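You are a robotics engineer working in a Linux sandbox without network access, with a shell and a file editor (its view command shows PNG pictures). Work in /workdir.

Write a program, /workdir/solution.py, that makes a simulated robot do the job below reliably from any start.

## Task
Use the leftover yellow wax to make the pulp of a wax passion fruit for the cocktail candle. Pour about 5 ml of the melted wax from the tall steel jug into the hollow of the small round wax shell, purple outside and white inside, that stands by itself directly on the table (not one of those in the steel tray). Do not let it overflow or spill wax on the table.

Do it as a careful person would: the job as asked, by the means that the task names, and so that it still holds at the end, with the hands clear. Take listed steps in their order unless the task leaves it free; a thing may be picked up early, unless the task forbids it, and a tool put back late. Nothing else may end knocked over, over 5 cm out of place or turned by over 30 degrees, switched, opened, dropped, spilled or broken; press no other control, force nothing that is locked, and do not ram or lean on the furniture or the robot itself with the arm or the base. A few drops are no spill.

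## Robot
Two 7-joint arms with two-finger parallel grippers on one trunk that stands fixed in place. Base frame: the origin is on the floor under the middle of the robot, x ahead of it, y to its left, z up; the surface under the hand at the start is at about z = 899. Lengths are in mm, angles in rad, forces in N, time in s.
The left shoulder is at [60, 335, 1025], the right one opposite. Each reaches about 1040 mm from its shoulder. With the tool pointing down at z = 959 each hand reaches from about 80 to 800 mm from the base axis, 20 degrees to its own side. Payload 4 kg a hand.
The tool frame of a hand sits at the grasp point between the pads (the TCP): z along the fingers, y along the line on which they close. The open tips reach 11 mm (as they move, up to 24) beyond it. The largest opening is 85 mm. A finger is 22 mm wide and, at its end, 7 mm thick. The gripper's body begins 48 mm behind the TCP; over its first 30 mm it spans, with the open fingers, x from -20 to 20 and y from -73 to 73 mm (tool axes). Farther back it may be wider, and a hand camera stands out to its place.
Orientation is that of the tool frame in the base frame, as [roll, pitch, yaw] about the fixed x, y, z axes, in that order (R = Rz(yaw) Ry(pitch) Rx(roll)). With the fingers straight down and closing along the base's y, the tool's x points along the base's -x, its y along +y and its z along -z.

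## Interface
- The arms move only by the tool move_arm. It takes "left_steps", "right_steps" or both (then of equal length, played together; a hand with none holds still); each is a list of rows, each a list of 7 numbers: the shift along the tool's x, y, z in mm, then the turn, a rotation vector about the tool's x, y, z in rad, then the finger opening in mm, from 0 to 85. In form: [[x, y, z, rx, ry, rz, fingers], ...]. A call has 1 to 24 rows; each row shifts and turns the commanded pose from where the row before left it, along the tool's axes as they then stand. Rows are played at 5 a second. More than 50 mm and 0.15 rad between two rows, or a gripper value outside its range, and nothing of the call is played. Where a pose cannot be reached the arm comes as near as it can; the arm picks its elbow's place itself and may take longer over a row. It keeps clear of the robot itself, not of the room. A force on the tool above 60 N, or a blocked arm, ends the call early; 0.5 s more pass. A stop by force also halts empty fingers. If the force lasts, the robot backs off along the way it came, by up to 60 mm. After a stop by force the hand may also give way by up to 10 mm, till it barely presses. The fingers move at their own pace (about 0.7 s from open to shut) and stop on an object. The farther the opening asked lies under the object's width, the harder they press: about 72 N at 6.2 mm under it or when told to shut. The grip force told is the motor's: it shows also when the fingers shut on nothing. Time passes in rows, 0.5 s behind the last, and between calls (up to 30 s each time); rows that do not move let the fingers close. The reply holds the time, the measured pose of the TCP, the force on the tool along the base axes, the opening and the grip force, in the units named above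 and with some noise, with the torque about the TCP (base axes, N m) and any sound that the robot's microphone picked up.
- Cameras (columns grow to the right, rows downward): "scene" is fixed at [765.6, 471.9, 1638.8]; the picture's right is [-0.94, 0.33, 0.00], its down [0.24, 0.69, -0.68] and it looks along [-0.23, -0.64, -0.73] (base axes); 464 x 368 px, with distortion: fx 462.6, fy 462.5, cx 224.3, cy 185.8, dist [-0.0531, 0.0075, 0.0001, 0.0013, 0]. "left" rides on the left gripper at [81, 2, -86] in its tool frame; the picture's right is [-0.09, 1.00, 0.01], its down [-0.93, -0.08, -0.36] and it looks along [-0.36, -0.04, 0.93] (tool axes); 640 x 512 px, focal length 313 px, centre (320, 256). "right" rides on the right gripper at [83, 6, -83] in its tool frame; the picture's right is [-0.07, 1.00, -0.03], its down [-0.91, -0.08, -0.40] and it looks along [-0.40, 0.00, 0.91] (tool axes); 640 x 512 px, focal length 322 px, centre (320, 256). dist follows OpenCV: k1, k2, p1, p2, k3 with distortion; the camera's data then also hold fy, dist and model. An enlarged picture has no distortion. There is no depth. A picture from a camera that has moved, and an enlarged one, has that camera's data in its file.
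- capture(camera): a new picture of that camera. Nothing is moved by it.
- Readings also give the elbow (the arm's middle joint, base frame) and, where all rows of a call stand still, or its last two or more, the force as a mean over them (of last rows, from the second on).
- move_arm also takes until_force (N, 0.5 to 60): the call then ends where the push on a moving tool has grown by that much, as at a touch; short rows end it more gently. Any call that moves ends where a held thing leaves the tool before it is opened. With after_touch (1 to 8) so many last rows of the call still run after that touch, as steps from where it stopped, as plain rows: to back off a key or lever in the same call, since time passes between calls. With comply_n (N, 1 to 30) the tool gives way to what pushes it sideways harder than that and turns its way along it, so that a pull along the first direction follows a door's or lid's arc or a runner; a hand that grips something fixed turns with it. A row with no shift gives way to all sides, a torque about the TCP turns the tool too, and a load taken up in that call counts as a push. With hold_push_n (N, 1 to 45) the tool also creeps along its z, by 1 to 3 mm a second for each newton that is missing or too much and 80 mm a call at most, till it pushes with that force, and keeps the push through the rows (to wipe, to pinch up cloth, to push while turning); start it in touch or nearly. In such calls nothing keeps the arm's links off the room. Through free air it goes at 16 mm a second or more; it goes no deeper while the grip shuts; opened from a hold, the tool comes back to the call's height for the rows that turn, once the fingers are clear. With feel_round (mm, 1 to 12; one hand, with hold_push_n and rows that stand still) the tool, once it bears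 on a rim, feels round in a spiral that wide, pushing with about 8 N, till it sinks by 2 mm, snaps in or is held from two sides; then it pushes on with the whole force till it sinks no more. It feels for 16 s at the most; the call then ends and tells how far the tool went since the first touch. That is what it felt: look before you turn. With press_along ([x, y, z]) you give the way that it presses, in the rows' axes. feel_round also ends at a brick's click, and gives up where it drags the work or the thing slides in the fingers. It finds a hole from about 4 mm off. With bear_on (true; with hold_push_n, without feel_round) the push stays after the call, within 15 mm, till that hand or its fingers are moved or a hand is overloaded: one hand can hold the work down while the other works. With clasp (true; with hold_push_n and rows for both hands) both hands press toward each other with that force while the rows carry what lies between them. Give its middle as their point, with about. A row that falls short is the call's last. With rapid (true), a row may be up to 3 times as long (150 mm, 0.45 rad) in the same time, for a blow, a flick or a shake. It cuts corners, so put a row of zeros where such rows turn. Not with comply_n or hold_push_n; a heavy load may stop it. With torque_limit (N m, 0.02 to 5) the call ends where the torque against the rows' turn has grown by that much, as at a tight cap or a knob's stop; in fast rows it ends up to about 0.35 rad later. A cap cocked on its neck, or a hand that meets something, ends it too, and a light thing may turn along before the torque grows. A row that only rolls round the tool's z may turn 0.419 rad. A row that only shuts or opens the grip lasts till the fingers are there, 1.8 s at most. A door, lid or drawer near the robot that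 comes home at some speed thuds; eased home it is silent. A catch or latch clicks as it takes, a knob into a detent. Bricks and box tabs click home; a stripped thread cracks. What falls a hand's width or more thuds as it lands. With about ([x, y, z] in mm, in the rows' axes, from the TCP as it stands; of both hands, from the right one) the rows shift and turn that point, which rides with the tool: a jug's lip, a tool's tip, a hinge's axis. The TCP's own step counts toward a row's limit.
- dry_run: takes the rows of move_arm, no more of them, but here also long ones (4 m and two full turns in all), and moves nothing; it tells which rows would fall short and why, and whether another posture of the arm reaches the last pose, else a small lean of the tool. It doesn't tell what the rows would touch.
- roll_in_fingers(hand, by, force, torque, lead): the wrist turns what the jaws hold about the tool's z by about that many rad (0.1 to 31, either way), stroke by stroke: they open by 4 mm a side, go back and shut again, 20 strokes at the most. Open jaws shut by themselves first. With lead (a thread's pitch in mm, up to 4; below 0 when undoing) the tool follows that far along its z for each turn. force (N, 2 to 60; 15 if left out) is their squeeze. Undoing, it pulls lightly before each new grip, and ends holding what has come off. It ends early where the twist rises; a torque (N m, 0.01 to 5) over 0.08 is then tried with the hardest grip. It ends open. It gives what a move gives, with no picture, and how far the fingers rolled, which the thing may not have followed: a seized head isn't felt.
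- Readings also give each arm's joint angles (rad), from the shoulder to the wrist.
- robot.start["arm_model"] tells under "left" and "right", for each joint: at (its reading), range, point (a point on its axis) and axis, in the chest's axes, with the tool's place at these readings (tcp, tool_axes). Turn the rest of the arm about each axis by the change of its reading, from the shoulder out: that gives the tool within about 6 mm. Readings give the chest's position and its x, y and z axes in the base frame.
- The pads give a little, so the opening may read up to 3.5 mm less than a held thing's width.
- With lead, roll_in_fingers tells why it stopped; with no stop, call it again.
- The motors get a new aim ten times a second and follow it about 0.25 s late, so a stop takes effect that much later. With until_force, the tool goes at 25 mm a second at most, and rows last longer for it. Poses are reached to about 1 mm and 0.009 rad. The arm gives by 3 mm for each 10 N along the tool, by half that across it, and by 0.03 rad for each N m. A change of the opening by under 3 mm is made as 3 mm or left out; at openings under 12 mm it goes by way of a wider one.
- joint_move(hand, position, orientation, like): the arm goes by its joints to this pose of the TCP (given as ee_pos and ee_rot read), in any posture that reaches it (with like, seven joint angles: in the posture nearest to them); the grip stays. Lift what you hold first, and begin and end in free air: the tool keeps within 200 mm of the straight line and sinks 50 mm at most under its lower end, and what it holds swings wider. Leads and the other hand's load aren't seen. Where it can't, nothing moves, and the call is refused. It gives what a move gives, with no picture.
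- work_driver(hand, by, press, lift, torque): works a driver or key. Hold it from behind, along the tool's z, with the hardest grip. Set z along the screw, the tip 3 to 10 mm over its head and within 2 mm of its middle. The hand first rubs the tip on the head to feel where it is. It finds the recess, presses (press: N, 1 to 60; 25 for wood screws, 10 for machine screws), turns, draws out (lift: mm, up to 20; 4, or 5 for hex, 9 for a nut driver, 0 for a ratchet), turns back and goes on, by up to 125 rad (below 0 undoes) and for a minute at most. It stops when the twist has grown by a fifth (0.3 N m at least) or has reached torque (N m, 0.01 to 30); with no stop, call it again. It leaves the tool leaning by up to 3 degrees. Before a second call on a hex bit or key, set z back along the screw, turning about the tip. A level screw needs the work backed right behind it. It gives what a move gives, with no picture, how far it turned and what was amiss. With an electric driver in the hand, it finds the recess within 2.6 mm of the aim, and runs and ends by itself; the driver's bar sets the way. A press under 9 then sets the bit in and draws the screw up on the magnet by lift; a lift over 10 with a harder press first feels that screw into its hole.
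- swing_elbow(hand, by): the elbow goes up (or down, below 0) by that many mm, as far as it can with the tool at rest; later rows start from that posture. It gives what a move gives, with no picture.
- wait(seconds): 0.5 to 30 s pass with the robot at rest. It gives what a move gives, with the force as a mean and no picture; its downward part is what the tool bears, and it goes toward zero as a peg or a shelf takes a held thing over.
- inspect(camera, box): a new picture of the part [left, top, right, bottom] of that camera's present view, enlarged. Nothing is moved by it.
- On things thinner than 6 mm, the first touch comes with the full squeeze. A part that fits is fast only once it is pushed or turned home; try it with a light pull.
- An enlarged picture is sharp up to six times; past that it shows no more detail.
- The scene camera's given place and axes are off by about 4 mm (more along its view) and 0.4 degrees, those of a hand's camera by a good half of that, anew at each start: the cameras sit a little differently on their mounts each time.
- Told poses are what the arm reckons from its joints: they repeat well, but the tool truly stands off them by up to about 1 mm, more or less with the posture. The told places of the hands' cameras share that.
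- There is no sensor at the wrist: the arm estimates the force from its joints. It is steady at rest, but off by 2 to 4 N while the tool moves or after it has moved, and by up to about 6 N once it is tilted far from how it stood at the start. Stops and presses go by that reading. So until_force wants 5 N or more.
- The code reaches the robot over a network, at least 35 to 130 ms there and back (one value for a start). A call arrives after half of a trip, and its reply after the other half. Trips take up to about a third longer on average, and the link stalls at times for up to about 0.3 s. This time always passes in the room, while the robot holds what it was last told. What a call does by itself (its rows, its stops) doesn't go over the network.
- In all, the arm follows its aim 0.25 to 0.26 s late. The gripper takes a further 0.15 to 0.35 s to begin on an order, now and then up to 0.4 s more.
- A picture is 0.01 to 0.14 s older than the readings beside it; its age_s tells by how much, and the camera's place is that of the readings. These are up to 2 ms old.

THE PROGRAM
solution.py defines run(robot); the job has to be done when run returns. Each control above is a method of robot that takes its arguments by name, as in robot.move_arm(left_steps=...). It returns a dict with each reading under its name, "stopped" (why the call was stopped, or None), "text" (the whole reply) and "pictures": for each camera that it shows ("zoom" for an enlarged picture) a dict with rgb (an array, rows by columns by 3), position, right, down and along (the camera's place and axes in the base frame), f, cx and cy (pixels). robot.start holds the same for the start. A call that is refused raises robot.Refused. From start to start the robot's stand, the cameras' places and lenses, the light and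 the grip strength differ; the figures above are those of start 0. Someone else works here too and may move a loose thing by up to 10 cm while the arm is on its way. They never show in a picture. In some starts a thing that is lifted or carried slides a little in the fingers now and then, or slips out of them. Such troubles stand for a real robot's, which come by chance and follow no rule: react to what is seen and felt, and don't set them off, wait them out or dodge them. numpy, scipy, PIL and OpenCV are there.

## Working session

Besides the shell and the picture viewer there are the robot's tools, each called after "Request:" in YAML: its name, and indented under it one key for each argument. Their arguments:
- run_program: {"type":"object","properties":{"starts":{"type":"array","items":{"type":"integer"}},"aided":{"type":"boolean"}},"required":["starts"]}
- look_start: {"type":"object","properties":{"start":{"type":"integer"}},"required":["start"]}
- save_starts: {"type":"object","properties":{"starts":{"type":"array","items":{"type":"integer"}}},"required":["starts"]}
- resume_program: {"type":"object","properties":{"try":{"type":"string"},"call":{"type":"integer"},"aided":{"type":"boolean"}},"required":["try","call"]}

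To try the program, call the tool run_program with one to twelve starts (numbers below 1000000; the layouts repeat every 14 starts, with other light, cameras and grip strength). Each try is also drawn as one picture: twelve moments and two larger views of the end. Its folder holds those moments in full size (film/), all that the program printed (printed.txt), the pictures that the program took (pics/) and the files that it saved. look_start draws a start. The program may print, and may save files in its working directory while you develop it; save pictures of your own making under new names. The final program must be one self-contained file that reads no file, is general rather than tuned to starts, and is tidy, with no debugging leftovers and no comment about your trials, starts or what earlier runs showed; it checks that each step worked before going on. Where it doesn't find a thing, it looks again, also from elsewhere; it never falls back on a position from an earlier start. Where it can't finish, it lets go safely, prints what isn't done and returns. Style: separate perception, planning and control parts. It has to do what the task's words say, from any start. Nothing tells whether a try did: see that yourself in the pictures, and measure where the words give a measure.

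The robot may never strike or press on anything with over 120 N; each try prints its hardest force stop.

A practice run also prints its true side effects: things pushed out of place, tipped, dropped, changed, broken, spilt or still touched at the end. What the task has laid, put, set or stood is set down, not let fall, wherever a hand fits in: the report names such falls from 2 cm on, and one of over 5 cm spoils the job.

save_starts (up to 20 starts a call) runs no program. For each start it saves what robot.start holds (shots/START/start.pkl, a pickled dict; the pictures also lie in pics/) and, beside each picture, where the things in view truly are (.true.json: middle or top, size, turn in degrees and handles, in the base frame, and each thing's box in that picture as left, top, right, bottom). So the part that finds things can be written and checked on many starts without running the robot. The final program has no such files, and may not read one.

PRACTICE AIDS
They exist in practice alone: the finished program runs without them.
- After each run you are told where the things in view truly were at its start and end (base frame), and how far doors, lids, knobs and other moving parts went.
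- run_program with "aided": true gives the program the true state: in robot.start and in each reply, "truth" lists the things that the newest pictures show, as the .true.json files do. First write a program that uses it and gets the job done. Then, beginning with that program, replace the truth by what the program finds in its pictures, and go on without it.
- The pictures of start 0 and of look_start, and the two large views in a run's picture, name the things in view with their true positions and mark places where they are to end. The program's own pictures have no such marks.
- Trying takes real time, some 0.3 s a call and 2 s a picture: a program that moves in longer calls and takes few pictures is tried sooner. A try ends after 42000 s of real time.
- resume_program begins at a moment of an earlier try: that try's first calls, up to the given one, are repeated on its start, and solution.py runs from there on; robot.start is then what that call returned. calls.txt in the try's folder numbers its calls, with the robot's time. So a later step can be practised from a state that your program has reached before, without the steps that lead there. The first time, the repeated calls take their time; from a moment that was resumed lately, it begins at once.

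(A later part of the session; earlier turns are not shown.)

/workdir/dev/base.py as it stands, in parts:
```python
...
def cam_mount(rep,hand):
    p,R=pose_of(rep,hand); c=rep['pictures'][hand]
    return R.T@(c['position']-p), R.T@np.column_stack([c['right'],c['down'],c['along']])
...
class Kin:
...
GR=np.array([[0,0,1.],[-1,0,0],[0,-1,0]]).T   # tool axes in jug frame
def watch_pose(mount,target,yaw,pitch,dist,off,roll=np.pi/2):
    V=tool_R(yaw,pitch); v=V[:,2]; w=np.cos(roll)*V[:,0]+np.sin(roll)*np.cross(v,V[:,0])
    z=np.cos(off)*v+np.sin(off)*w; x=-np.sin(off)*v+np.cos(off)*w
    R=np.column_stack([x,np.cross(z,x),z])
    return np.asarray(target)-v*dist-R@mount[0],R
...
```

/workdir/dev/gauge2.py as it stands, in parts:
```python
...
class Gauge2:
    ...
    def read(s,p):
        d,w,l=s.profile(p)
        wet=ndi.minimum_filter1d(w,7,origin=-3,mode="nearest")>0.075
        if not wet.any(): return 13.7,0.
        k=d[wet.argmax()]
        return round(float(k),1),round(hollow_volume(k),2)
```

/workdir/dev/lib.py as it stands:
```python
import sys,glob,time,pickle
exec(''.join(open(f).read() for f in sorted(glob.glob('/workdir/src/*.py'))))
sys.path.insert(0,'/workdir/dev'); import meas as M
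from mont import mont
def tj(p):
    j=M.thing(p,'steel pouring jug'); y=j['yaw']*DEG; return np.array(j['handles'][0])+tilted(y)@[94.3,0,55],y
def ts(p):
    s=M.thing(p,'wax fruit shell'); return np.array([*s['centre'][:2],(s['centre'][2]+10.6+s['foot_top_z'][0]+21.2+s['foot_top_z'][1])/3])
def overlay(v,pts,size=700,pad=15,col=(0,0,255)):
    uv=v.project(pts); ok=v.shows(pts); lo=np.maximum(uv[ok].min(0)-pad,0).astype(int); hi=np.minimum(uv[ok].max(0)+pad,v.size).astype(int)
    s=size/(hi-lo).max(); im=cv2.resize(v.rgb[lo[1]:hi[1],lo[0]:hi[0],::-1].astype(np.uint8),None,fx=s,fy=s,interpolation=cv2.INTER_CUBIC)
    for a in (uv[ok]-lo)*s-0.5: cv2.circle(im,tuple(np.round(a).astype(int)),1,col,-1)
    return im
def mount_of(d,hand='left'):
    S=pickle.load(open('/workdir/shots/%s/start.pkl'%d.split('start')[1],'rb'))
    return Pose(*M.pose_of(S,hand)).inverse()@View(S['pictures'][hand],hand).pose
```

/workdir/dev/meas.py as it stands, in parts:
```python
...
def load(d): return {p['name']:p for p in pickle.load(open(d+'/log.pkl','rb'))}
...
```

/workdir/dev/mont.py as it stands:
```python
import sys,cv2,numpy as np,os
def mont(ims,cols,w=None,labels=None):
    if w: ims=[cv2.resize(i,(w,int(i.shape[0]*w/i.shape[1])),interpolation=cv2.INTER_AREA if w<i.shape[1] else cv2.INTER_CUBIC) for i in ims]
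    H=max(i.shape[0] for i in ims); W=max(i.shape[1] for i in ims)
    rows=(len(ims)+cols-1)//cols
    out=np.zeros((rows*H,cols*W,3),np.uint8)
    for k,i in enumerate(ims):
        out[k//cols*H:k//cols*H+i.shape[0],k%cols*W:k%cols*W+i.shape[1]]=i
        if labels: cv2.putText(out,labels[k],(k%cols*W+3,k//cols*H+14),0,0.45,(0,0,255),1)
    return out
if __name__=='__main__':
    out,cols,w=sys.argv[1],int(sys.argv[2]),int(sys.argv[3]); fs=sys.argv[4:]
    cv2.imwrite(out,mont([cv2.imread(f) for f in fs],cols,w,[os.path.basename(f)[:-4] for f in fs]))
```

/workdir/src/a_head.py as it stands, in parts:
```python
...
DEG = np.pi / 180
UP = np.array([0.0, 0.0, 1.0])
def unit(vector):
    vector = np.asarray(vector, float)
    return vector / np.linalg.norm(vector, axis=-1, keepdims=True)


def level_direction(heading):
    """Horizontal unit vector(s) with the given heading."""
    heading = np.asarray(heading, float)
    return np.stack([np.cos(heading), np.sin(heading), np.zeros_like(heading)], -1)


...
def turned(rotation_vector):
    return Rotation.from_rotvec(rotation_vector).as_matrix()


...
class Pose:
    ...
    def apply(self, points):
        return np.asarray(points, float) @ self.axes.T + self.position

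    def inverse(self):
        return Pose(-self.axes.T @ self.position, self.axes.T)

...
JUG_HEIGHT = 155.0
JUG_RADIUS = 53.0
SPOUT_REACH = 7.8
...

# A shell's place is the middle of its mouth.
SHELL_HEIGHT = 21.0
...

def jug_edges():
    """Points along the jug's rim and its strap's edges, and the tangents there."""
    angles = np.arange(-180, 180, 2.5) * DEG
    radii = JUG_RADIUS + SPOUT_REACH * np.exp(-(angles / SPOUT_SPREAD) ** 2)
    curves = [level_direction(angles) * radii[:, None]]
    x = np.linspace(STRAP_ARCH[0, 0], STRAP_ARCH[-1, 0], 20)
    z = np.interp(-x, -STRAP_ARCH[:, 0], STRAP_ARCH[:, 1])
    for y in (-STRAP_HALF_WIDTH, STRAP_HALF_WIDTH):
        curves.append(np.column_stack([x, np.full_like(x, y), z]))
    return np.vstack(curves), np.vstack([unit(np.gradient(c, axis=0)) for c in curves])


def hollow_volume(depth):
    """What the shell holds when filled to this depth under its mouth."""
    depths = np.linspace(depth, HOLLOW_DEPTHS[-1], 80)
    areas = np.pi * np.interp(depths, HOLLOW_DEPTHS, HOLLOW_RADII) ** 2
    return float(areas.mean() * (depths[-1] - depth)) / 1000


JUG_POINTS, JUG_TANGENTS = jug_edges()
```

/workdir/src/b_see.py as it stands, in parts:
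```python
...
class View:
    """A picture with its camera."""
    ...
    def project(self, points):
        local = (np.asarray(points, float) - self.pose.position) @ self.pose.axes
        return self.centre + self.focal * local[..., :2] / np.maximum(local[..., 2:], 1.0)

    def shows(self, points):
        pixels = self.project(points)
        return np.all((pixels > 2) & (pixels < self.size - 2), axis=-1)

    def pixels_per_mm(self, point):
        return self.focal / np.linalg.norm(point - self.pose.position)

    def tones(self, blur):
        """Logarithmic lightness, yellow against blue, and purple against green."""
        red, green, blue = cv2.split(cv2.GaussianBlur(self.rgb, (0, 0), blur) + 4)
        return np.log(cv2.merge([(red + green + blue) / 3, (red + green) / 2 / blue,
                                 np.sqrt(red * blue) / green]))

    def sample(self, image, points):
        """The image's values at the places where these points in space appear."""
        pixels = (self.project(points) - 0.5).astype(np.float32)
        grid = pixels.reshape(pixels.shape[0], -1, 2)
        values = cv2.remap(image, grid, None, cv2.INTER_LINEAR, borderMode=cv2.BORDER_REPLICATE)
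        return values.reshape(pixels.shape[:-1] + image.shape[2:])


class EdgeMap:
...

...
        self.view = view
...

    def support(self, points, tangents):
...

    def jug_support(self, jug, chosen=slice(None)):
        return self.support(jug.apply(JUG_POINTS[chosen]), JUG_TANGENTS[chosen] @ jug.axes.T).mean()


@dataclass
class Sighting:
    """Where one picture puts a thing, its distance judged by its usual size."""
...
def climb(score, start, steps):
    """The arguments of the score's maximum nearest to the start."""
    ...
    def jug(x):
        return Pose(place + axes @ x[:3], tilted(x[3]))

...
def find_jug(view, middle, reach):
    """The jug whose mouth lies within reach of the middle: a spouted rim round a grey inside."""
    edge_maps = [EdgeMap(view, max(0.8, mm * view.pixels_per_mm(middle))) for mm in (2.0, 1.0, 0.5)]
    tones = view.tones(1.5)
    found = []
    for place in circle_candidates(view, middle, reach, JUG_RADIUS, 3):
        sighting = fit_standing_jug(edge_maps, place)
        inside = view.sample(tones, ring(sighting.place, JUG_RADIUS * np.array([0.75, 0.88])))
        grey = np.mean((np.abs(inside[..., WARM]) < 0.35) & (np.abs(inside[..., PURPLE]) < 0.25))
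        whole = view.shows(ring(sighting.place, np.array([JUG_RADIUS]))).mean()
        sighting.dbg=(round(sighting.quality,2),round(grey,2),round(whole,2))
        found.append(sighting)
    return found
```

View /workdir/view/a.png

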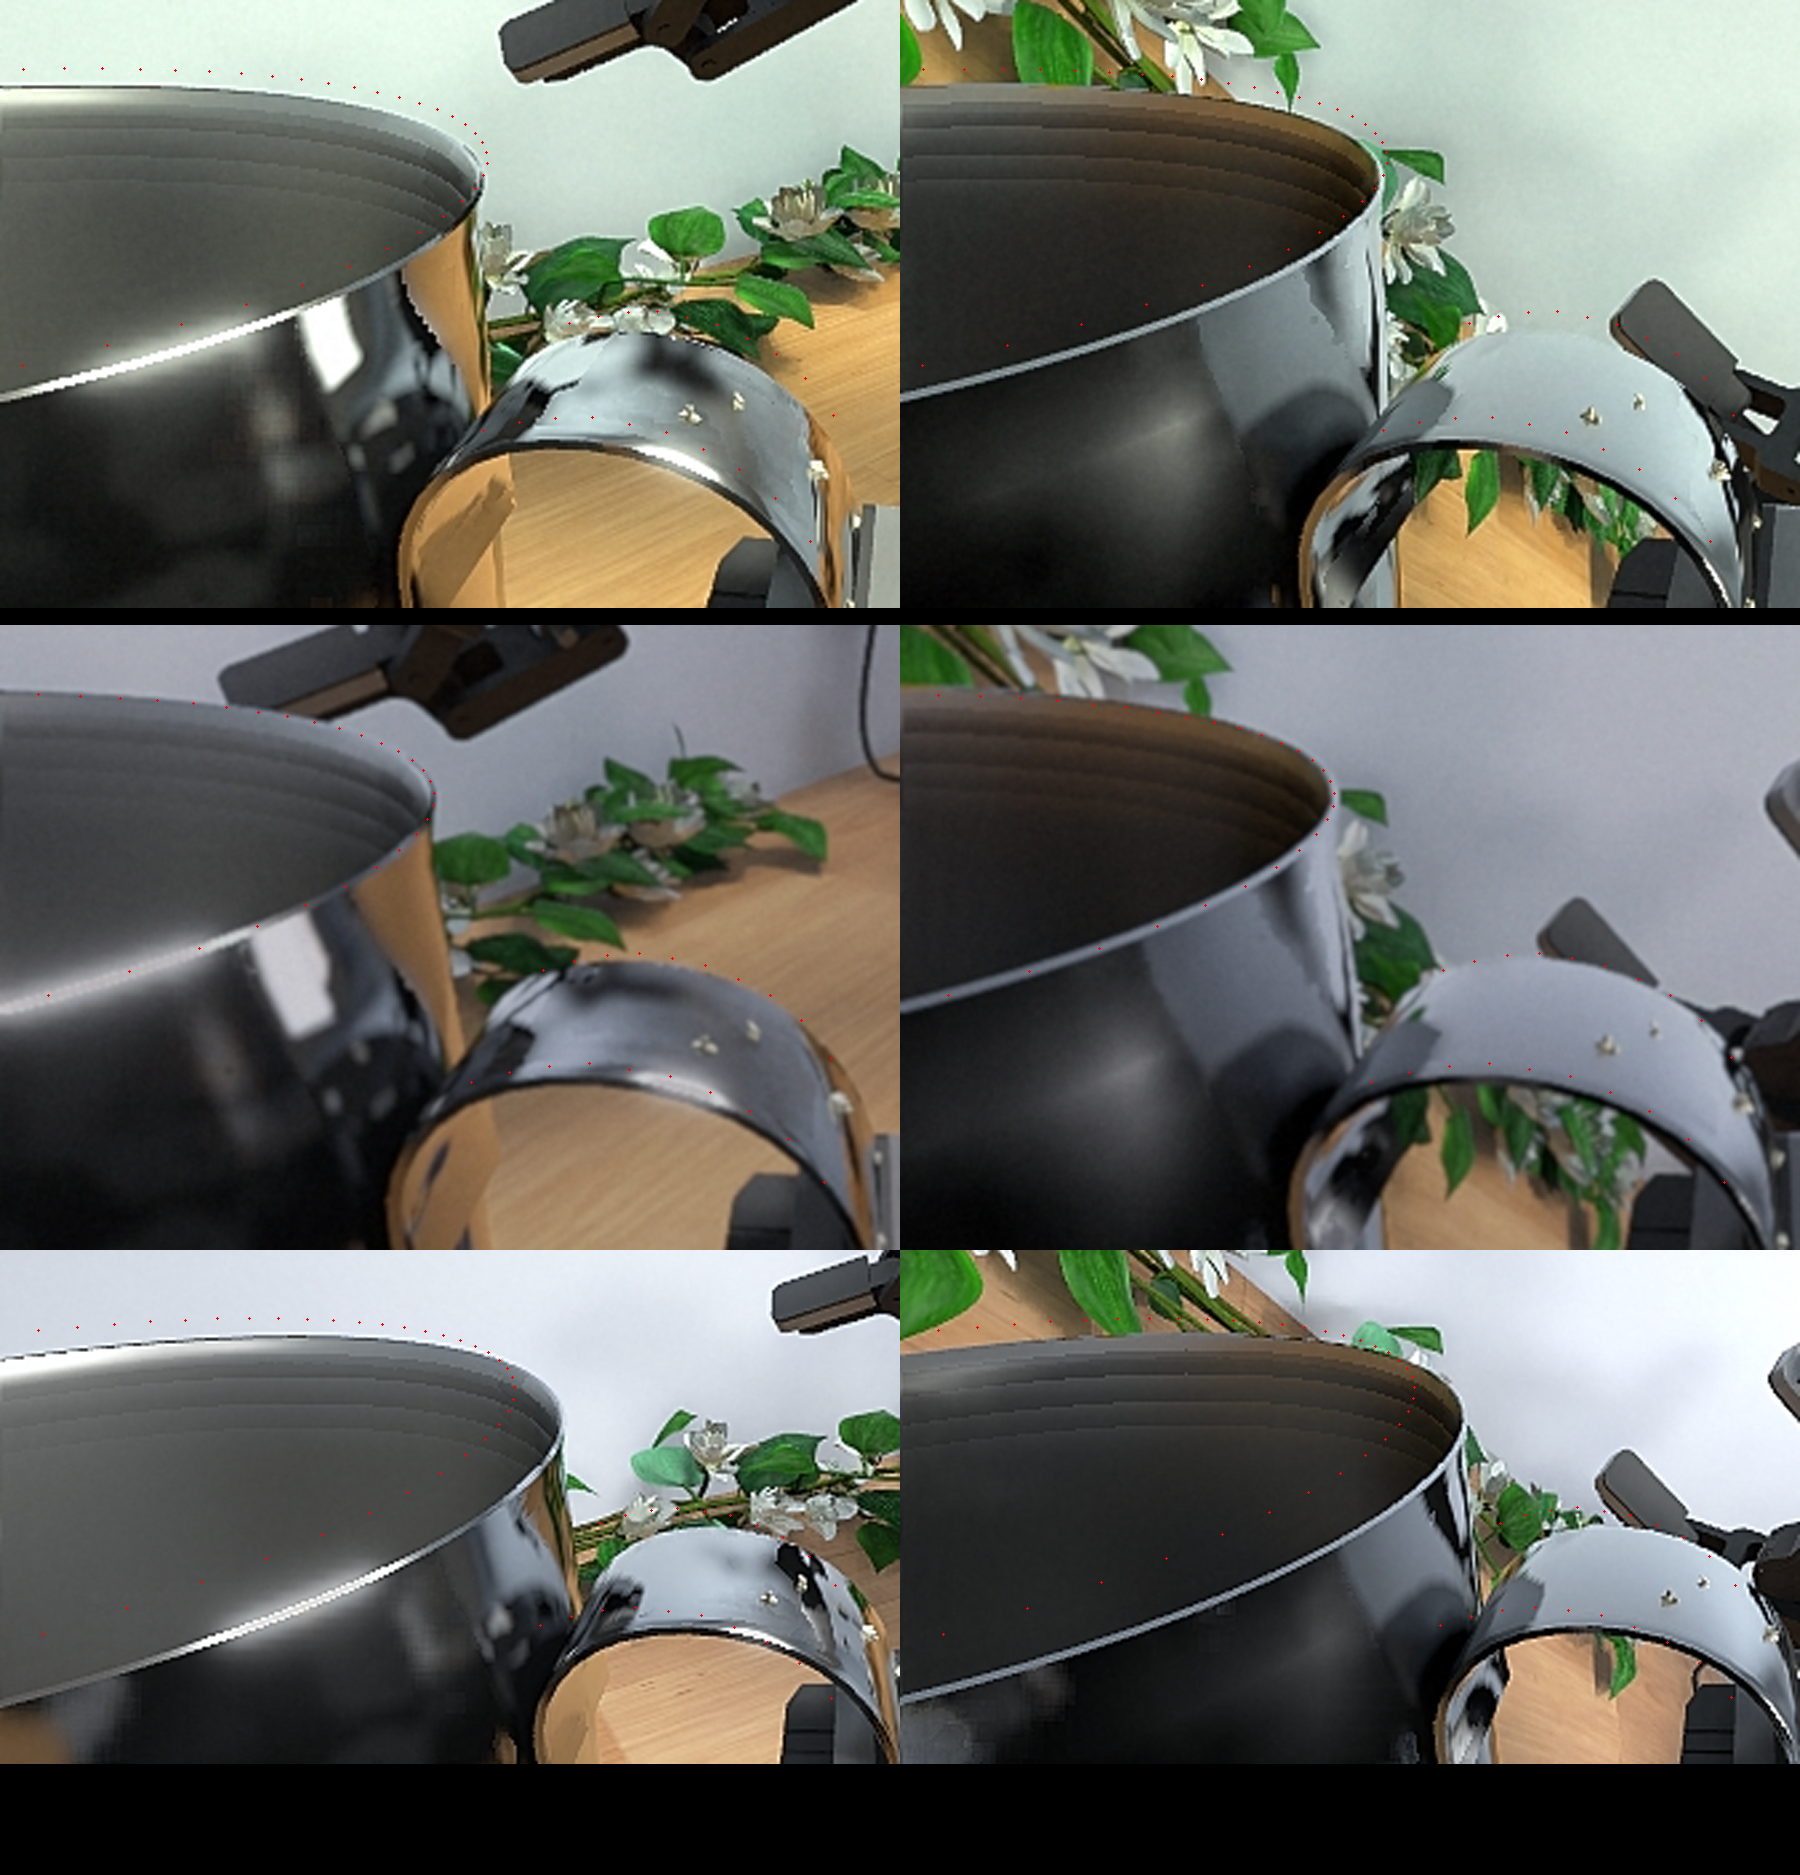

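```bash
cd /workdir; python3 - <<'E'
import re
s=open('src/b_see.py').read()
a=s.index('class EdgeMap'); b=s.index('@dataclass\nclass Sighting')
s=s[:a]+'''class EdgeMap:
    """Tells how well curves in space lie on a picture's edges, which are widened by so many pixels."""

    def __init__(self, view, width):
        self.view = view
        dy, dx = np.gradient(view.tones(0.9)[..., :2] * np.float32([1.0, 1.5]), axis=(0, 1))
        strength = np.sqrt((dx * dx + dy * dy).sum(-1, keepdims=True)) + 1e-6
        doubled = np.dstack([(dx * dx - dy * dy).sum(-1), (2 * dx * dy).sum(-1)])
        self.field = cv2.GaussianBlur(doubled / (strength * (strength + 0.08)), (0, 0), width)

    def support(self, points, tangents):
        """For each point, about 0 without an edge of its direction there, up to 1 with one."""
        field = self.view.sample(self.field, points)
        x, y = unit(self.view.project(points + tangents) - self.view.project(points) + 1e-9).T
        return field[:, 0] * (y * y - x * x) - field[:, 1] * 2 * x * y

    def jug_support(self, jug, chosen=slice(None)):
        return self.support(jug.apply(JUG_POINTS[chosen]), JUG_TANGENTS[chosen] @ jug.axes.T).mean()


'''+s[b:]
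s=s.replace("[EdgeMap(view, max(1.0, mm * view.pixels_per_mm(middle))) for mm in (2.0, 1.2, 0.6)]","[EdgeMap(view, max(0.8, mm * view.pixels_per_mm(middle))) for mm in (2.0, 1.0, 0.5)]")
open('src/b_see.py','w').write(s)
E
cat > dev/t3.py <<'E'
exec(open('/workdir/dev/lib.py').read())
G=np.array([-95,4,-47.])
def moved(jug,x):
    Q=turned(x[3:]); return jug@Pose(G+x[:3]-Q@G,Q)
def fit(v,jug,x0,sig):
    ch=v.shows(jug.apply(JUG_POINTS+[12,0,0]))&v.shows(jug.apply(JUG_POINTS))
    maps=[EdgeMap(v,w) for w in (5,2.5,1.5)]
    gs=[np.array([a,b,c,0,0,0.])+x0 for a in (-4,0,4) for b in np.arange(-12,13,3) for c in np.arange(-12,13,2)]
    x=max(gs,key=lambda x:maps[0].jug_support(moved(jug,x),ch))
    for e in maps:
        x=climb(lambda x:e.jug_support(moved(jug,x),ch)-0.002*np.sum(((x-x0)/sig)**2),x,[1,1,1,DEG,DEG,DEG])
    return x,maps[-1].jug_support(moved(jug,x),ch)
f=lambda x:np.r_[x[:3],x[3:]/DEG].round(1)
ims=[]
for d in sorted(glob.glob('runs/010*')):
  L=M.load(d)
  if 'shut' not in L: continue
  for k in ['shut','tilt','after','upright']:
    v=View(L[k],'x'); T=v.pose@mount_of(d).inverse(); Rj=T.axes@M.GR.T; jug=Pose(T.position-Rj@G,Rj)
    if k=='shut': x0,q=fit(v,jug,np.zeros(6),np.array([5,5,5,DEG,DEG,DEG])); print(d[-2:],f(x0),round(q,2),end=' | '); x=x0
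    else: x,q=fit(v,jug,x0,np.array([0.5,5,5,2*DEG,2*DEG,0.5*DEG])); print(f(x-x0),round(q,2),end=' ')
    if k in('shut','tilt') and d[-2:] in('20','27'): ims.append(overlay(v,moved(jug,x).apply(JUG_POINTS),700,25))
  print()
cv2.imwrite('view/a.png',mont(ims,2))
E
python3 dev/t3.py | tr -s ' '
```

```text
19 [ 0.5 2. -1.8 -0.5 -0. 0.6] 0.51 | [-0.5 0.9 0.9 1.9 1.8 -0.3] 0.55 [-0.6 -0.9 -1.1 0.7 0.3 -0.3] 0.56 [-0.2 5.6 -3.5 -0.5 2.1 0. ] 0.48 
20 [ 0.1 1.1 -1.6 1.1 1.7 0.4] 0.46 | [0.2 0.2 0.6 0.1 0.6 0.1] 0.52 [0. 0.1 0.4 0.1 0.3 0.1] 0.51 [-0.1 -0.2 0.1 -0.1 1. -0.1] 0.46 
21 [-2.2 1.3 2. 0.5 2.3 0.3] 0.47 | [ 0. 1.2 0.4 0.9 -0.3 -0.2] 0.52 [ 0.4 0.7 -2.7 -0.1 -3.5 0.4] 0.58 [-0.2 1.7 -2.4 1.6 -1.2 -0.2] 0.48 
22 [-1.4 2.9 0.7 1.3 1.2 0.7] 0.5 | [-0.4 0.3 0.8 -0.1 0.7 -0.5] 0.56 [-0.3 -0. 0.6 0. 0.6 -0.5] 0.55 [-0.2 1.2 0.2 0.8 0.2 0.1] 0.51 
23 [-1. 3.8 1.2 0.8 1.5 0.7] 0.46 | [-0.1 1. 0.3 -0.4 -1.5 -0.7] 0.58 [-0.1 1. 0.3 -0.3 -1.8 -0.5] 0.58 [-0.6 1.5 0.6 0.5 0.4 -0.3] 0.47 
25 [-3.8 7.9 3.8 0.5 1.7 0.4] 0.44 | [-0.3 1.8 0.8 1.1 0. -0.4] 0.52 [-0.4 1.9 0.9 1.1 -0. -0.6] 0.53 [-0.2 0.5 0.2 0.1 0.8 0.1] 0.45 
26 [-0.9 3.3 1.9 0.6 1.8 0.8] 0.46 | [ 0. 0.7 0.3 0.8 0.1 -0.5] 0.52 [ 0. 0.2 0.3 0.5 0.2 -0.5] 0.52 [ 0.1 -0.2 0.1 0. 0.9 -0.2] 0.45 
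27 [-4.4 -2.6 -3.9 -0.6 0. 0.1] 0.55 | [-0.3 -0.2 0.1 1.5 1.3 -0.5] 0.54 [-0.4 -0.2 -1.1 0.9 0.5 -0.9] 0.54 [ 0.2 -0.6 -1.8 0.2 -0.5 0.1] 0.53 
29 [-4.3 4.2 1.9 1.1 1.7 -0.9] 0.43 | [-0.1 0.9 0.7 0.1 0.4 -0.4] 0.5 [ 0.3 0.7 0.1 -0.8 -1.7 0.5] 0.55 [-0. -0.2 0.5 -0.5 1.2 0.2] 0.46 
```

View /workdir/view/a.png

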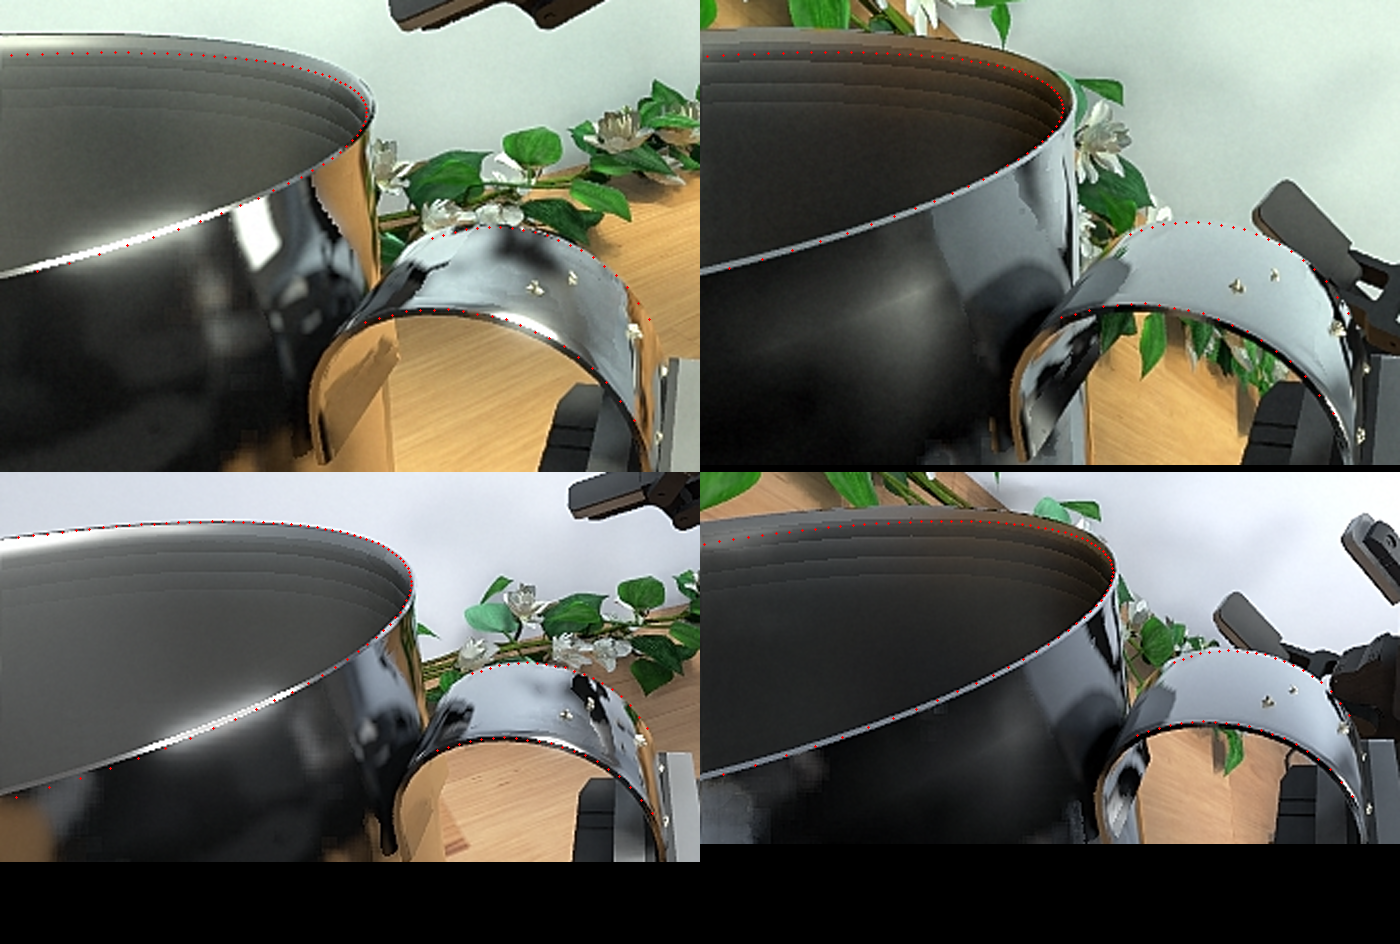

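```bash
cd /workdir; cat > dev/t4.py <<'E'
exec(open('/workdir/dev/lib.py').read())
from scipy.interpolate import CubicSpline
G=np.array([-95,4,-47.])
A=np.array([0,30,60,90,120,150,180])*DEG
def model(s):
    ang=np.arange(-180,180,2.5)*DEG; bump=SPOUT_REACH*np.exp(-(ang/SPOUT_SPREAD)**2)
    cs=[level_direction(ang)*(52.6+bump)[:,None]]
    fa=np.arange(-160,-35,4)*DEG
    cs.append(level_direction(fa)*s[0]-s[1]*UP); cs.append(level_direction(fa)*s[2]-s[3]*UP)
    for y,a,dr in((s[4],np.arange(0,181,3)*DEG,0),(-s[4],np.arange(50,140,4)*DEG,s[5])):
        r=CubicSpline(A,s[6:13])(a)+dr
        cs.append(np.column_stack([-73+r*np.cos(a),np.full_like(a,y),-34+r*np.sin(a)]))
    return np.vstack(cs),np.vstack([unit(np.gradient(c,axis=0)) for c in cs])
def moved(jug,x):
    Q=turned(x[3:]); return jug@Pose(G+x[:3]-Q@G,Q)
s=np.array([51,3.4,50.5,6.8,11.7,0.5,20.5,21,21,20.3,20.3,20.3,21.3])
P,T_=model(s)
def sc(e,jug,ch,P,T_): return e.support(jug.apply(P[ch]),T_[ch]@jug.axes.T).mean()
runs=[]
for d in sorted(glob.glob('runs/010*')):
  L=M.load(d)
  if 'shut' not in L or d[-2:] in('19','21'): continue
  vs=[]
  for k in ['shut','tilt']:
    v=View(L[k],'x'); T=v.pose@mount_of(d).inverse(); Rj=T.axes@M.GR.T; jug=Pose(T.position-Rj@G,Rj)
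    vs.append((jug,v.shows(jug.apply(P+[10,0,0])),[EdgeMap(v,w) for w in(4,2,1.2)]))
  gs=[np.array([a,b,c,0,0,0.]) for a in (-6,-3,0,3) for b in np.arange(-9,10,3) for c in np.arange(-8,9,2)]
  runs.append([vs,max(gs,key=lambda x:sum(sc(m[0],moved(j,x),ch,P,T_) for j,ch,m in vs))])
for lev in(0,1,1,1,2,2,2):
    for r in runs:
        r[1]=climb(lambda x:sum(sc(m[lev],moved(j,x),ch,P,T_) for j,ch,m in r[0])-0.01*np.sum((x[3:]/DEG)**2),r[1],[1,1,1,DEG/2,DEG/2,DEG/2])
    J=[(m[lev],moved(j,r[1]),ch) for r in runs for j,ch,m in r[0]]
    def tot(s):
        P,T_=model(s); return np.mean([sc(*a,P,T_) for a in J])
    if lev:
      for i in range(len(s)):
        s=max([s+np.eye(len(s))[i]*d for d in np.arange(-1,1.01,.1)],key=tot)
    P,T_=model(s); print(s.round(1),round(tot(s),3))
for r in runs: print(np.r_[r[1][:3],r[1][3:]/DEG].round(1))
cv2.imwrite('view/a.png',mont([overlay(e.view,j.apply(P),700,25) for e,j,ch in J[:2]+J[10:12]],2))
E
python3 dev/t4.py | tr -s ' '
```

```text
[51. 3.4 50.5 6.8 11.7 0.5 20.5 21. 21. 20.3 20.3 20.3 21.3] 0.345
[52. 2.9 51.5 5.8 11.7 0.5 20.5 21.5 21.3 20.2 19.9 20.6 21.4] 0.466
[52.6 3.1 52.5 4.8 11.8 0.5 20.6 21.7 21.3 20.2 19.9 20.6 21.3] 0.481
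[52.6 3.2 53.5 3.8 11.8 0.5 20.6 21.7 21.3 20.2 19.9 20.6 21.3] 0.493
[52.8 3.1 53. 3.2 11.8 0.5 20.6 21.7 21.3 20.2 19.9 20.6 21.3] 0.559
[52.8 3.1 52.8 3.1 11.8 0.5 20.6 21.7 21.3 20.2 19.9 20.6 21.3] 0.559
[52.8 3.1 52.8 3.1 11.8 0.5 20.6 21.7 21.3 20.2 19.9 20.6 21.3] 0.559
[ 2.6 -2.2 -3.7 0.1 -0.5 -0.2]
[ 0.1 0.5 -0.6 0.2 -0.4 -0.2]
[ 0.6 1.5 -0.3 0.1 -0.6 -0.4]
[-2.1 6.4 2.4 0.2 -0.5 -0.4]
[ 1.4 0.1 -0.2 -0. -0.5 -0.4]
[-2.7 -5.9 -6. -0.3 -0.9 -0.3]
[-2.3 1.1 0.2 0.2 -0.7 -0.3]
```

View /workdir/view/a.png

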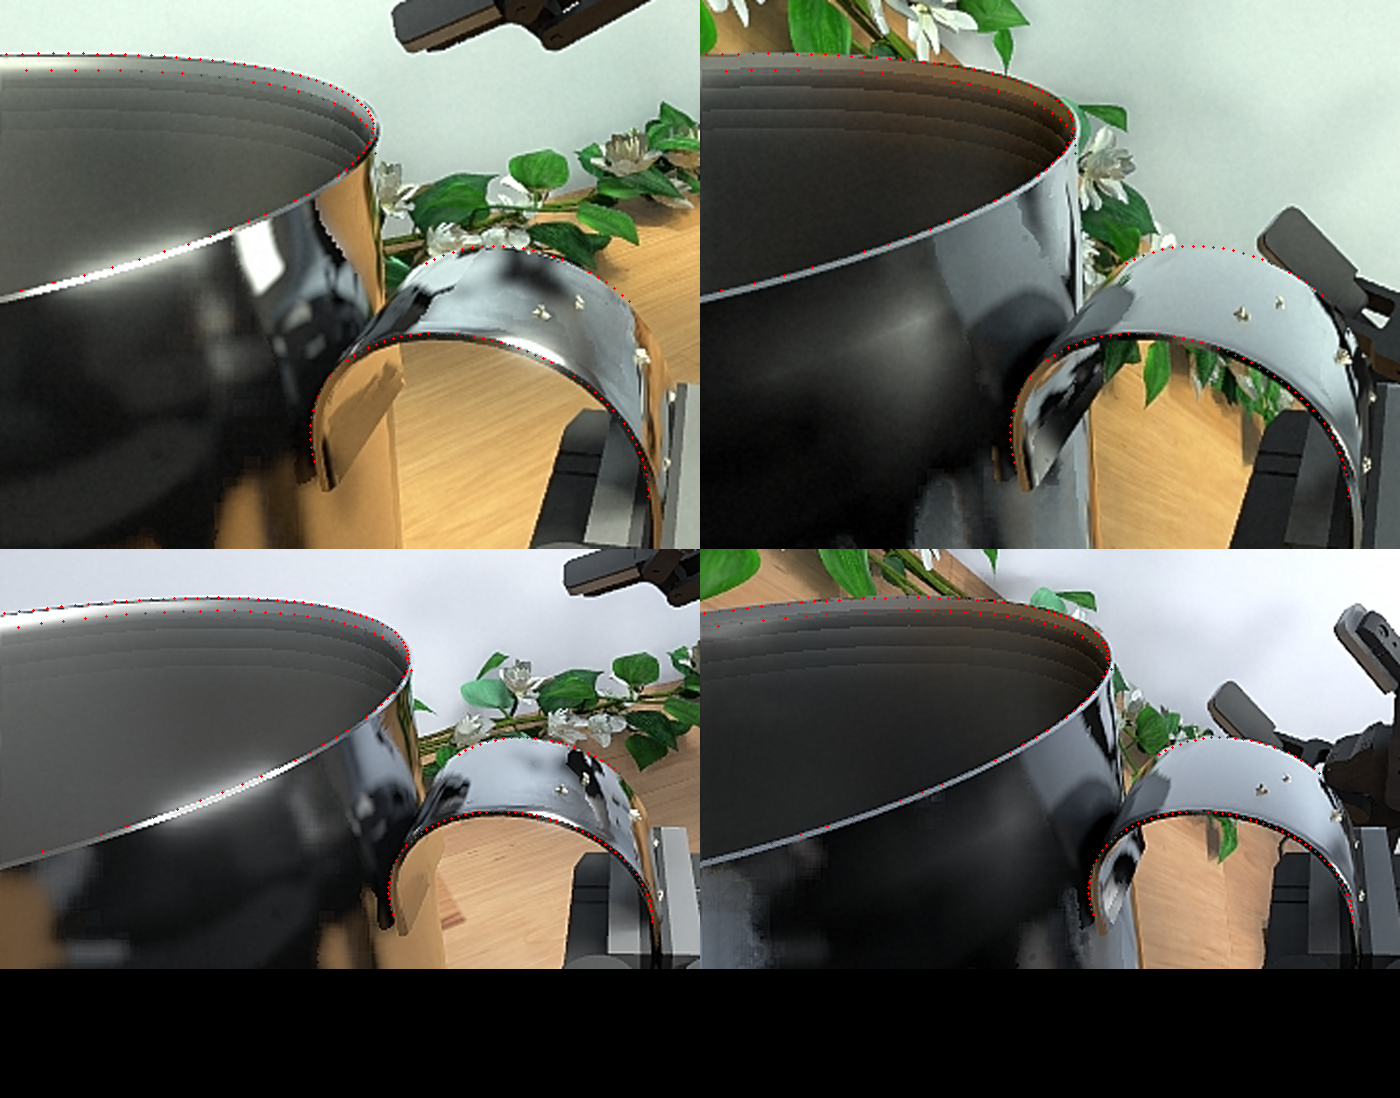

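```bash
cd /workdir; python3 - <<'E'
s=open('src/a_head.py').read()
a=s.index("JUG_RADIUS = 53.0"); b=s.index("# A shell's place")
s=s[:a]+'''JUG_RADIUS = 52.6
RIM_BAND = 3.1  # width of the flared band inside the rim
SPOUT_REACH = 7.8
SPOUT_SPREAD = 16 * DEG
LIP = np.array([60.0, 0.0, 0.0])
STRAP_HALF_WIDTH = 11.7
ARCH_MIDDLE = np.array([-73.0, 0.0, -34.0])  # the handle's strap begins with a half round
ARCH_RADII = (20.6, 21.7, 21.3, 20.2, 19.9, 20.6, 21.3)  # every 30 degrees, from the wall on

'''+s[b:]
a=s.index("def jug_edges"); b=s.index("def hollow_volume")
s=s[:a]+'''def rim_curve(first, last, drop=0.0):
    angles = np.arange(first, last, 3) * DEG
    radii = JUG_RADIUS + SPOUT_REACH * np.exp(-(angles / SPOUT_SPREAD) ** 2)
    return level_direction(angles) * radii[:, None] - drop * UP


def strap_curve(first, last, side, outward=0.0):
    degrees = np.arange(first, last, 4)
    radii = np.interp(degrees, np.arange(0, 181, 30), ARCH_RADII) + outward
    x, z, _ = (level_direction(degrees * DEG) * radii[:, None]).T
    return ARCH_MIDDLE + np.column_stack([x, np.full_like(x, side * STRAP_HALF_WIDTH), z])


def outline(*curves):
    """The curves' points, each paired with a point a little farther along its tangent."""
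    return np.vstack([np.stack([c, c + unit(np.gradient(c, axis=0))], 1) for c in curves])


'''+s[b:]
s=s.replace("JUG_POINTS, JUG_TANGENTS = jug_edges()\n","""JUG_FROM_ABOVE = outline(rim_curve(-180, 180), strap_curve(50, 155, 1), strap_curve(50, 155, -1))
JUG_FROM_ITS_LEFT = outline(rim_curve(-180, 180), rim_curve(-160, -35, RIM_BAND),
                            strap_curve(0, 181, 1), strap_curve(50, 140, -1, 0.5))
""")
open('src/a_head.py','w').write(s)
s=open('src/b_see.py').read()
a=s.index('    def support('); b=s.index('@dataclass\nclass Sighting')
s=s[:a]+'''    def support(self, shape, pose):
        """About 0 where the outline, so placed, meets no edges of its direction, and up to 1."""
        pairs = pose.apply(shape)
        field = self.view.sample(self.field, pairs[:, 0])
        x, y = unit(np.diff(self.view.project(pairs), axis=1)[:, 0] + 1e-9).T
        return float(np.mean(field[:, 0] * (y * y - x * x) - field[:, 1] * 2 * x * y))


'''+s[b:]
s=s.replace("jug_support(","support(JUG_FROM_ABOVE, ")
s=s.replace("""(0, 0), width)
""","""(0, 0), width)
        self.field[[0, -1]] = self.field[:, [0, -1]] = 0
""")
open('src/b_see.py','w').write(s)
E
cat > dev/t3.py <<'E'
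exec(open('/workdir/dev/lib.py').read())
G=np.array([-95,4,-47.])
def moved(jug,x):
    Q=turned(x[3:]); return jug@Pose(G+x[:3]-Q@G,Q)
def fit(v,jug,x0,sig):
    S=JUG_FROM_ITS_LEFT; S=S[v.shows(moved(jug,x0).apply(S[:,0]+[10,0,0]))]
    maps=[EdgeMap(v,w) for w in (4,2,1.2)]
    gs=[np.array([a,b,c,0,0,0.])+x0 for a in ((-6,-3,0,3,6) if sig[0]>1 else (0,)) for b in np.arange(-12,13,2) for c in np.arange(-12,13,1.5)]
    x=max(gs,key=lambda x:maps[0].support(S,moved(jug,x)))
    for e in maps:
        x=climb(lambda x:e.support(S,moved(jug,x))-0.005*np.sum(((x-x0)/sig)**2),x,[1,1,1,DEG,DEG,DEG])
    return x,maps[-1].support(S,moved(jug,x))
f=lambda x:np.r_[x[:3],x[3:]/DEG].round(1)
for d in sorted(glob.glob('runs/010*')):
  L=M.load(d)
  if 'shut' not in L: continue
  for k in ['shut','tilt','after','upright']:
    v=View(L[k],'x'); T=v.pose@mount_of(d).inverse(); Rj=T.axes@M.GR.T; jug=Pose(T.position-Rj@G,Rj); t=time.time()
    if k=='shut': x0,q=fit(v,jug,np.zeros(6),np.array([10,10,10,.7*DEG,.7*DEG,.7*DEG])); print(d[-2:],f(x0),round(q,2),end=' | '); x=x0
    else: x,q=fit(v,jug,x0,np.array([0.5,10,10,1.5*DEG,2*DEG,0.4*DEG])); print(f(x-x0),round(q,2),end=' ')
  print(round(time.time()-t,2))
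E
python3 dev/t3.py | tr -s ' '
```

```text
19 [ 1.8 0.3 -3.1 -0.2 -0.5 -0.2] 0.54 | [ 0.1 0.2 0.1 0.5 -0.1 -0.2] 0.6 [-0.1 -0.1 -1.5 0.1 -2.2 -0.1] 0.61 [ 0.1 7.7 -3.1 -0.5 0. 0. ] 0.55 0.14
20 [ 2.5 -2. -3.7 -0.2 -0.4 -0.1] 0.54 | [ 0.1 0.2 0.1 0.4 -0.1 -0.1] 0.57 [ 0.1 -0.1 -0.2 0.5 -0.4 -0.4] 0.57 [-0. -0.1 -0.2 0.1 0.5 0. ] 0.55 0.14
21 [-0.6 -0.3 0.3 0.1 -0.5 -0.6] 0.54 | [ 0.3 -0.5 0.1 -0. 0.4 -0.1] 0.58 [ 0.2 -0.9 -2.6 -0.1 -0.9 0.1] 0.6 [ 0. 0.1 -2.7 0.3 -0.6 -0.1] 0.56 0.15
22 [ 0.3 -0.2 -1.1 -0.4 -0.3 -0. ] 0.55 | [-0.1 0.7 0.5 0.5 -0.2 -0. ] 0.62 [-0.1 0.6 0.4 0.5 -0.4 -0. ] 0.61 [ 0. 0.3 -0.3 0.4 0.2 -0.1] 0.56 0.15
23 [ 0.5 1.9 -0.3 -0. -0.7 -0.2] 0.51 | [ 0.1 -0. 0.1 0.4 -0.3 -0.2] 0.59 [ 0.1 -0.1 0.1 0.5 -0.4 -0.2] 0.59 [ 0.1 -0.1 -0.1 0.1 0.1 -0.1] 0.53 0.14
25 [-2. 6.4 2.2 0.2 -0.6 -0.4] 0.5 | [-0. 0.3 0.2 0.1 0. -0.1] 0.58 [-0. 0.1 0.2 0. -0.1 0. ] 0.58 [ 0.1 0.1 -0.2 0.2 0.5 -0. ] 0.52 0.15
26 [ 1.2 0.5 -0.2 -0.1 -0.6 -0.3] 0.53 | [ 0.1 0.1 0.1 0.4 0.2 -0.1] 0.55 [ 0.1 -0.1 0.1 0.3 0.1 -0.1] 0.57 [ 0.1 -0. -0.1 -0. 0.6 -0. ] 0.53 0.14
27 [-2.9 -5.2 -5.6 -0.3 -0.7 -0.4] 0.59 | [ 0.2 -0.6 -0.3 0.1 -0.3 -0.1] 0.59 [ 0.1 -0.5 -1.6 0. -1.1 0.1] 0.59 [ 0.1 -0.3 -1.8 0.1 -0.5 -0.1] 0.57 0.14
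29 [-2.3 1.3 0.3 -0.1 -0.5 -0.5] 0.53 | [ 0.1 -0.1 -0.1 0.3 -0.2 -0. ] 0.56 [ 0.1 0. -0.1 0.3 -0.4 -0.1] 0.57 [ 0.1 0.1 -0.1 0.1 0.2 -0. ] 0.54 0.13
```

```bash
cd /workdir
cat > dev/t5.py <<'E'
exec(open('/workdir/dev/lib.py').read())
S=pickle.load(open('shots/1/start.pkl','rb')); mR=M.cam_mount(S,'right'); K=M.Kin(S,'right')
J=np.array([763,-29,1055.]); C=np.array([846,33,921.])
def view(X,h,e,d,off,roll):
    p,R=M.watch_pose(mR,X,h*DEG,e*DEG,d,off*DEG,roll*DEG); w=p-310*R[:,2]
    return Pose(p+R@mR[0],R@mR[1]),round(np.linalg.norm(w-[60,-335,1025]))
def cov(obs):
    A=[np.c_[np.zeros((3,5)),np.diag(1/np.array([2.3,2.3,3.8])),np.zeros((3,4))],np.c_[np.zeros((3,8)),np.eye(3)/0.003,np.zeros(3)],np.r_[np.zeros(11),1/0.015][None]]
    for (c,_),k in obs:
        X=J if k=='j' else C; r=X-c.position; d=np.linalg.norm(r); a=r/d; b=unit(np.cross(c.axes[:,1],a)); W=np.array([b,np.cross(a,b),a])/np.array([.6,.6,0.005*d if k=='j' else 0.04*d])[:,None]
        B=np.zeros((3,12)); B[:,5:8]=c.axes; B[:,8:11]=np.cross(c.axes.T,r).T
        if k=='j': B[:,:3]=np.eye(3); B[:,11]=-r
        else: B[:2,3:5]=np.eye(2); B[2,2]=1; B[2,11]=-155
        A.append(W@B)
    A=np.vstack(A); P=np.linalg.inv(A.T@A)
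    u=level_direction(50*DEG); v=level_direction(140*DEG); vj=level_direction(128*DEG)
    a=np.zeros(12); a[2]=1; a[3:5]=-u[:2]; b=np.zeros(12); b[:2]=vj[:2]; b[3:5]=-v[:2]
    return np.sqrt(np.diag(P))[:5].round(1),'lip u,v',np.sqrt([a@P@a,b@P@b]).round(1),'reach',[o[0][1] for o in obs]
wide=view(J,20,50,370,25,0); top=view(J,22,82,230,40,0); st=view(C,25,84,300,48,0); obs=view(C,105,32,380,50,90)
print(cov([(wide,'j'),(top,'j'),(st,'s'),(obs,'s')]))
for side in [(100,50,260,45,90),(100,40,260,45,90),(90,60,240,45,60),(110,45,260,45,110),(60,45,260,25,0),(90,50,260,45,140)]:
    print(side,cov([(wide,'j'),(top,'j'),(st,'s'),(view(J,*side),'j'),(obs,'s')]))
print(cov([(wide,'j'),(view(J,22,40,230,15,0),'j'),(top,'j'),(st,'s'),(view(J,100,50,260,45,90),'j'),(obs,'s')]))
print(cov([(wide,'j'),(top,'j'),(view(J,100,50,260,45,90),'j'),(view(C,90,60,300,45,70),'s'),(obs,'s')]))
E
python3 dev/t5.py | sed 's/array//g' | tr -s ' '
```

```text
(([2.3, 2. , 1.5, 2.2, 2.1]), 'lip u,v', ([2.8, 0.8]), 'reach', [447, 622, 662, 690])
(100, 50, 260, 45, 90) (([2.1, 1.5, 1. , 2.1, 1.8]), 'lip u,v', ([2.7, 0.8]), 'reach', [447, 622, 662, 615, 690])
(100, 40, 260, 45, 90) (([2.1, 1.5, 0.9, 2.1, 1.7]), 'lip u,v', ([2.6, 0.8]), 'reach', [447, 622, 662, 600, 690])
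(90, 60, 240, 45, 60) (([1.9, 1.7, 1.1, 1.8, 1.9]), 'lip u,v', ([2. , 0.8]), 'reach', [447, 622, 662, 586, 690])
(110, 45, 260, 45, 110) (([1.7, 1.4, 1. , 1.8, 1.7]), 'lip u,v', ([2.7, 0.8]), 'reach', [447, 622, 662, 675, 690])
(60, 45, 260, 25, 0) (([1. , 1.1, 1.3, 1.1, 1.3]), 'lip u,v', ([1.9, 0.8]), 'reach', [447, 622, 662, 543, 690])
(90, 50, 260, 45, 140) (([0.9, 0.7, 1.2, 1.1, 1.1]), 'lip u,v', ([2.3, 0.7]), 'reach', [447, 622, 662, 726, 690])
(([2. , 1.5, 1. , 2. , 1.7]), 'lip u,v', ([2.7, 0.8]), 'reach', [447, 406, 622, 662, 615, 690])
(([2.1, 1.6, 1.1, 2.1, 2. ]), 'lip u,v', ([2.8, 0.9]), 'reach', [447, 622, 615, 628, 690])
```

```bash
cd /workdir; sed -i '/^print(cov(\[(wide/,$d' dev/t5.py; cat >> dev/t5.py <<'E'
for sides in [[(70,45,240,20,0)],[(75,40,240,15,0)],[(75,50,240,25,0)],[(75,45,240,20,0),(100,45,260,45,90)],[(70,45,240,20,0),(25,40,240,15,0)],[(75,45,240,20,0),(60,45,240,23,90)],[(75,45,240,20,-20),(60,45,240,23,90)],[(60,45,240,23,90)]]:
    print(sides,cov([(wide,'j'),(top,'j'),(st,'s'),*[(view(J,*s),'j') for s in sides],(obs,'s')]))
    print('   +shell',cov([(wide,'j'),(top,'j'),(st,'s'),*[(view(J,*s),k) for s in sides for k in 'js'],(obs,'s')])[:3])
E
python3 dev/t5.py | sed 's/array//g' | tr -s ' '
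```

```text
[(70, 45, 240, 20, 0)] (([0.9, 0.9, 1.3, 1.1, 1.1]), 'lip u,v', ([1.8, 0.8]), 'reach', [447, 622, 662, 614, 690])
 +shell (([0.8, 0.8, 1.3, 0.7, 1. ]), 'lip u,v', ([1.4, 0.6]))
[(75, 40, 240, 15, 0)] (([0.9, 0.9, 1.4, 1.1, 1.1]), 'lip u,v', ([1.8, 0.8]), 'reach', [447, 622, 662, 640, 690])
 +shell (([0.8, 0.8, 1.3, 0.7, 0.9]), 'lip u,v', ([1.4, 0.6]))
[(75, 50, 240, 25, 0)] (([0.8, 0.8, 1.3, 1. , 1.1]), 'lip u,v', ([1.8, 0.8]), 'reach', [447, 622, 662, 654, 690])
 +shell (([0.7, 0.7, 1.2, 0.7, 0.9]), 'lip u,v', ([1.4, 0.6]))
[(75, 45, 240, 20, 0), (100, 45, 260, 45, 90)] (([0.8, 0.7, 0.9, 1. , 1. ]), 'lip u,v', ([1.4, 0.7]), 'reach', [447, 622, 662, 647, 607, 690])
 +shell (([0.6, 0.6, 0.7, 0.6, 0.7]), 'lip u,v', ([1.1, 0.5]))
[(70, 45, 240, 20, 0), (25, 40, 240, 15, 0)] (([0.9, 0.9, 1.3, 1. , 1.1]), 'lip u,v', ([1.8, 0.8]), 'reach', [447, 622, 662, 614, 403, 690])
 +shell (([0.7, 0.7, 1.1, 0.7, 0.8]), 'lip u,v', ([1.2, 0.5]))
[(75, 45, 240, 20, 0), (60, 45, 240, 23, 90)] (([0.6, 0.6, 0.8, 0.9, 0.9]), 'lip u,v', ([1.6, 0.8]), 'reach', [447, 622, 662, 647, 542, 690])
 +shell (([0.5, 0.5, 0.7, 0.5, 0.6]), 'lip u,v', ([1.2, 0.5]))
[(75, 45, 240, 20, -20), (60, 45, 240, 23, 90)] (([0.6, 0.6, 0.8, 0.9, 0.9]), 'lip u,v', ([1.6, 0.8]), 'reach', [447, 622, 662, 698, 542, 690])
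 +shell (([0.5, 0.5, 0.7, 0.5, 0.6]), 'lip u,v', ([1.2, 0.5]))
[(60, 45, 240, 23, 90)] (([1.5, 1.1, 1. , 1.6, 1.4]), 'lip u,v', ([2.7, 0.8]), 'reach', [447, 622, 662, 542, 690])
 +shell (([1.3, 1.1, 0.9, 1.3, 1.2]), 'lip u,v', ([2.3, 0.7]))
```

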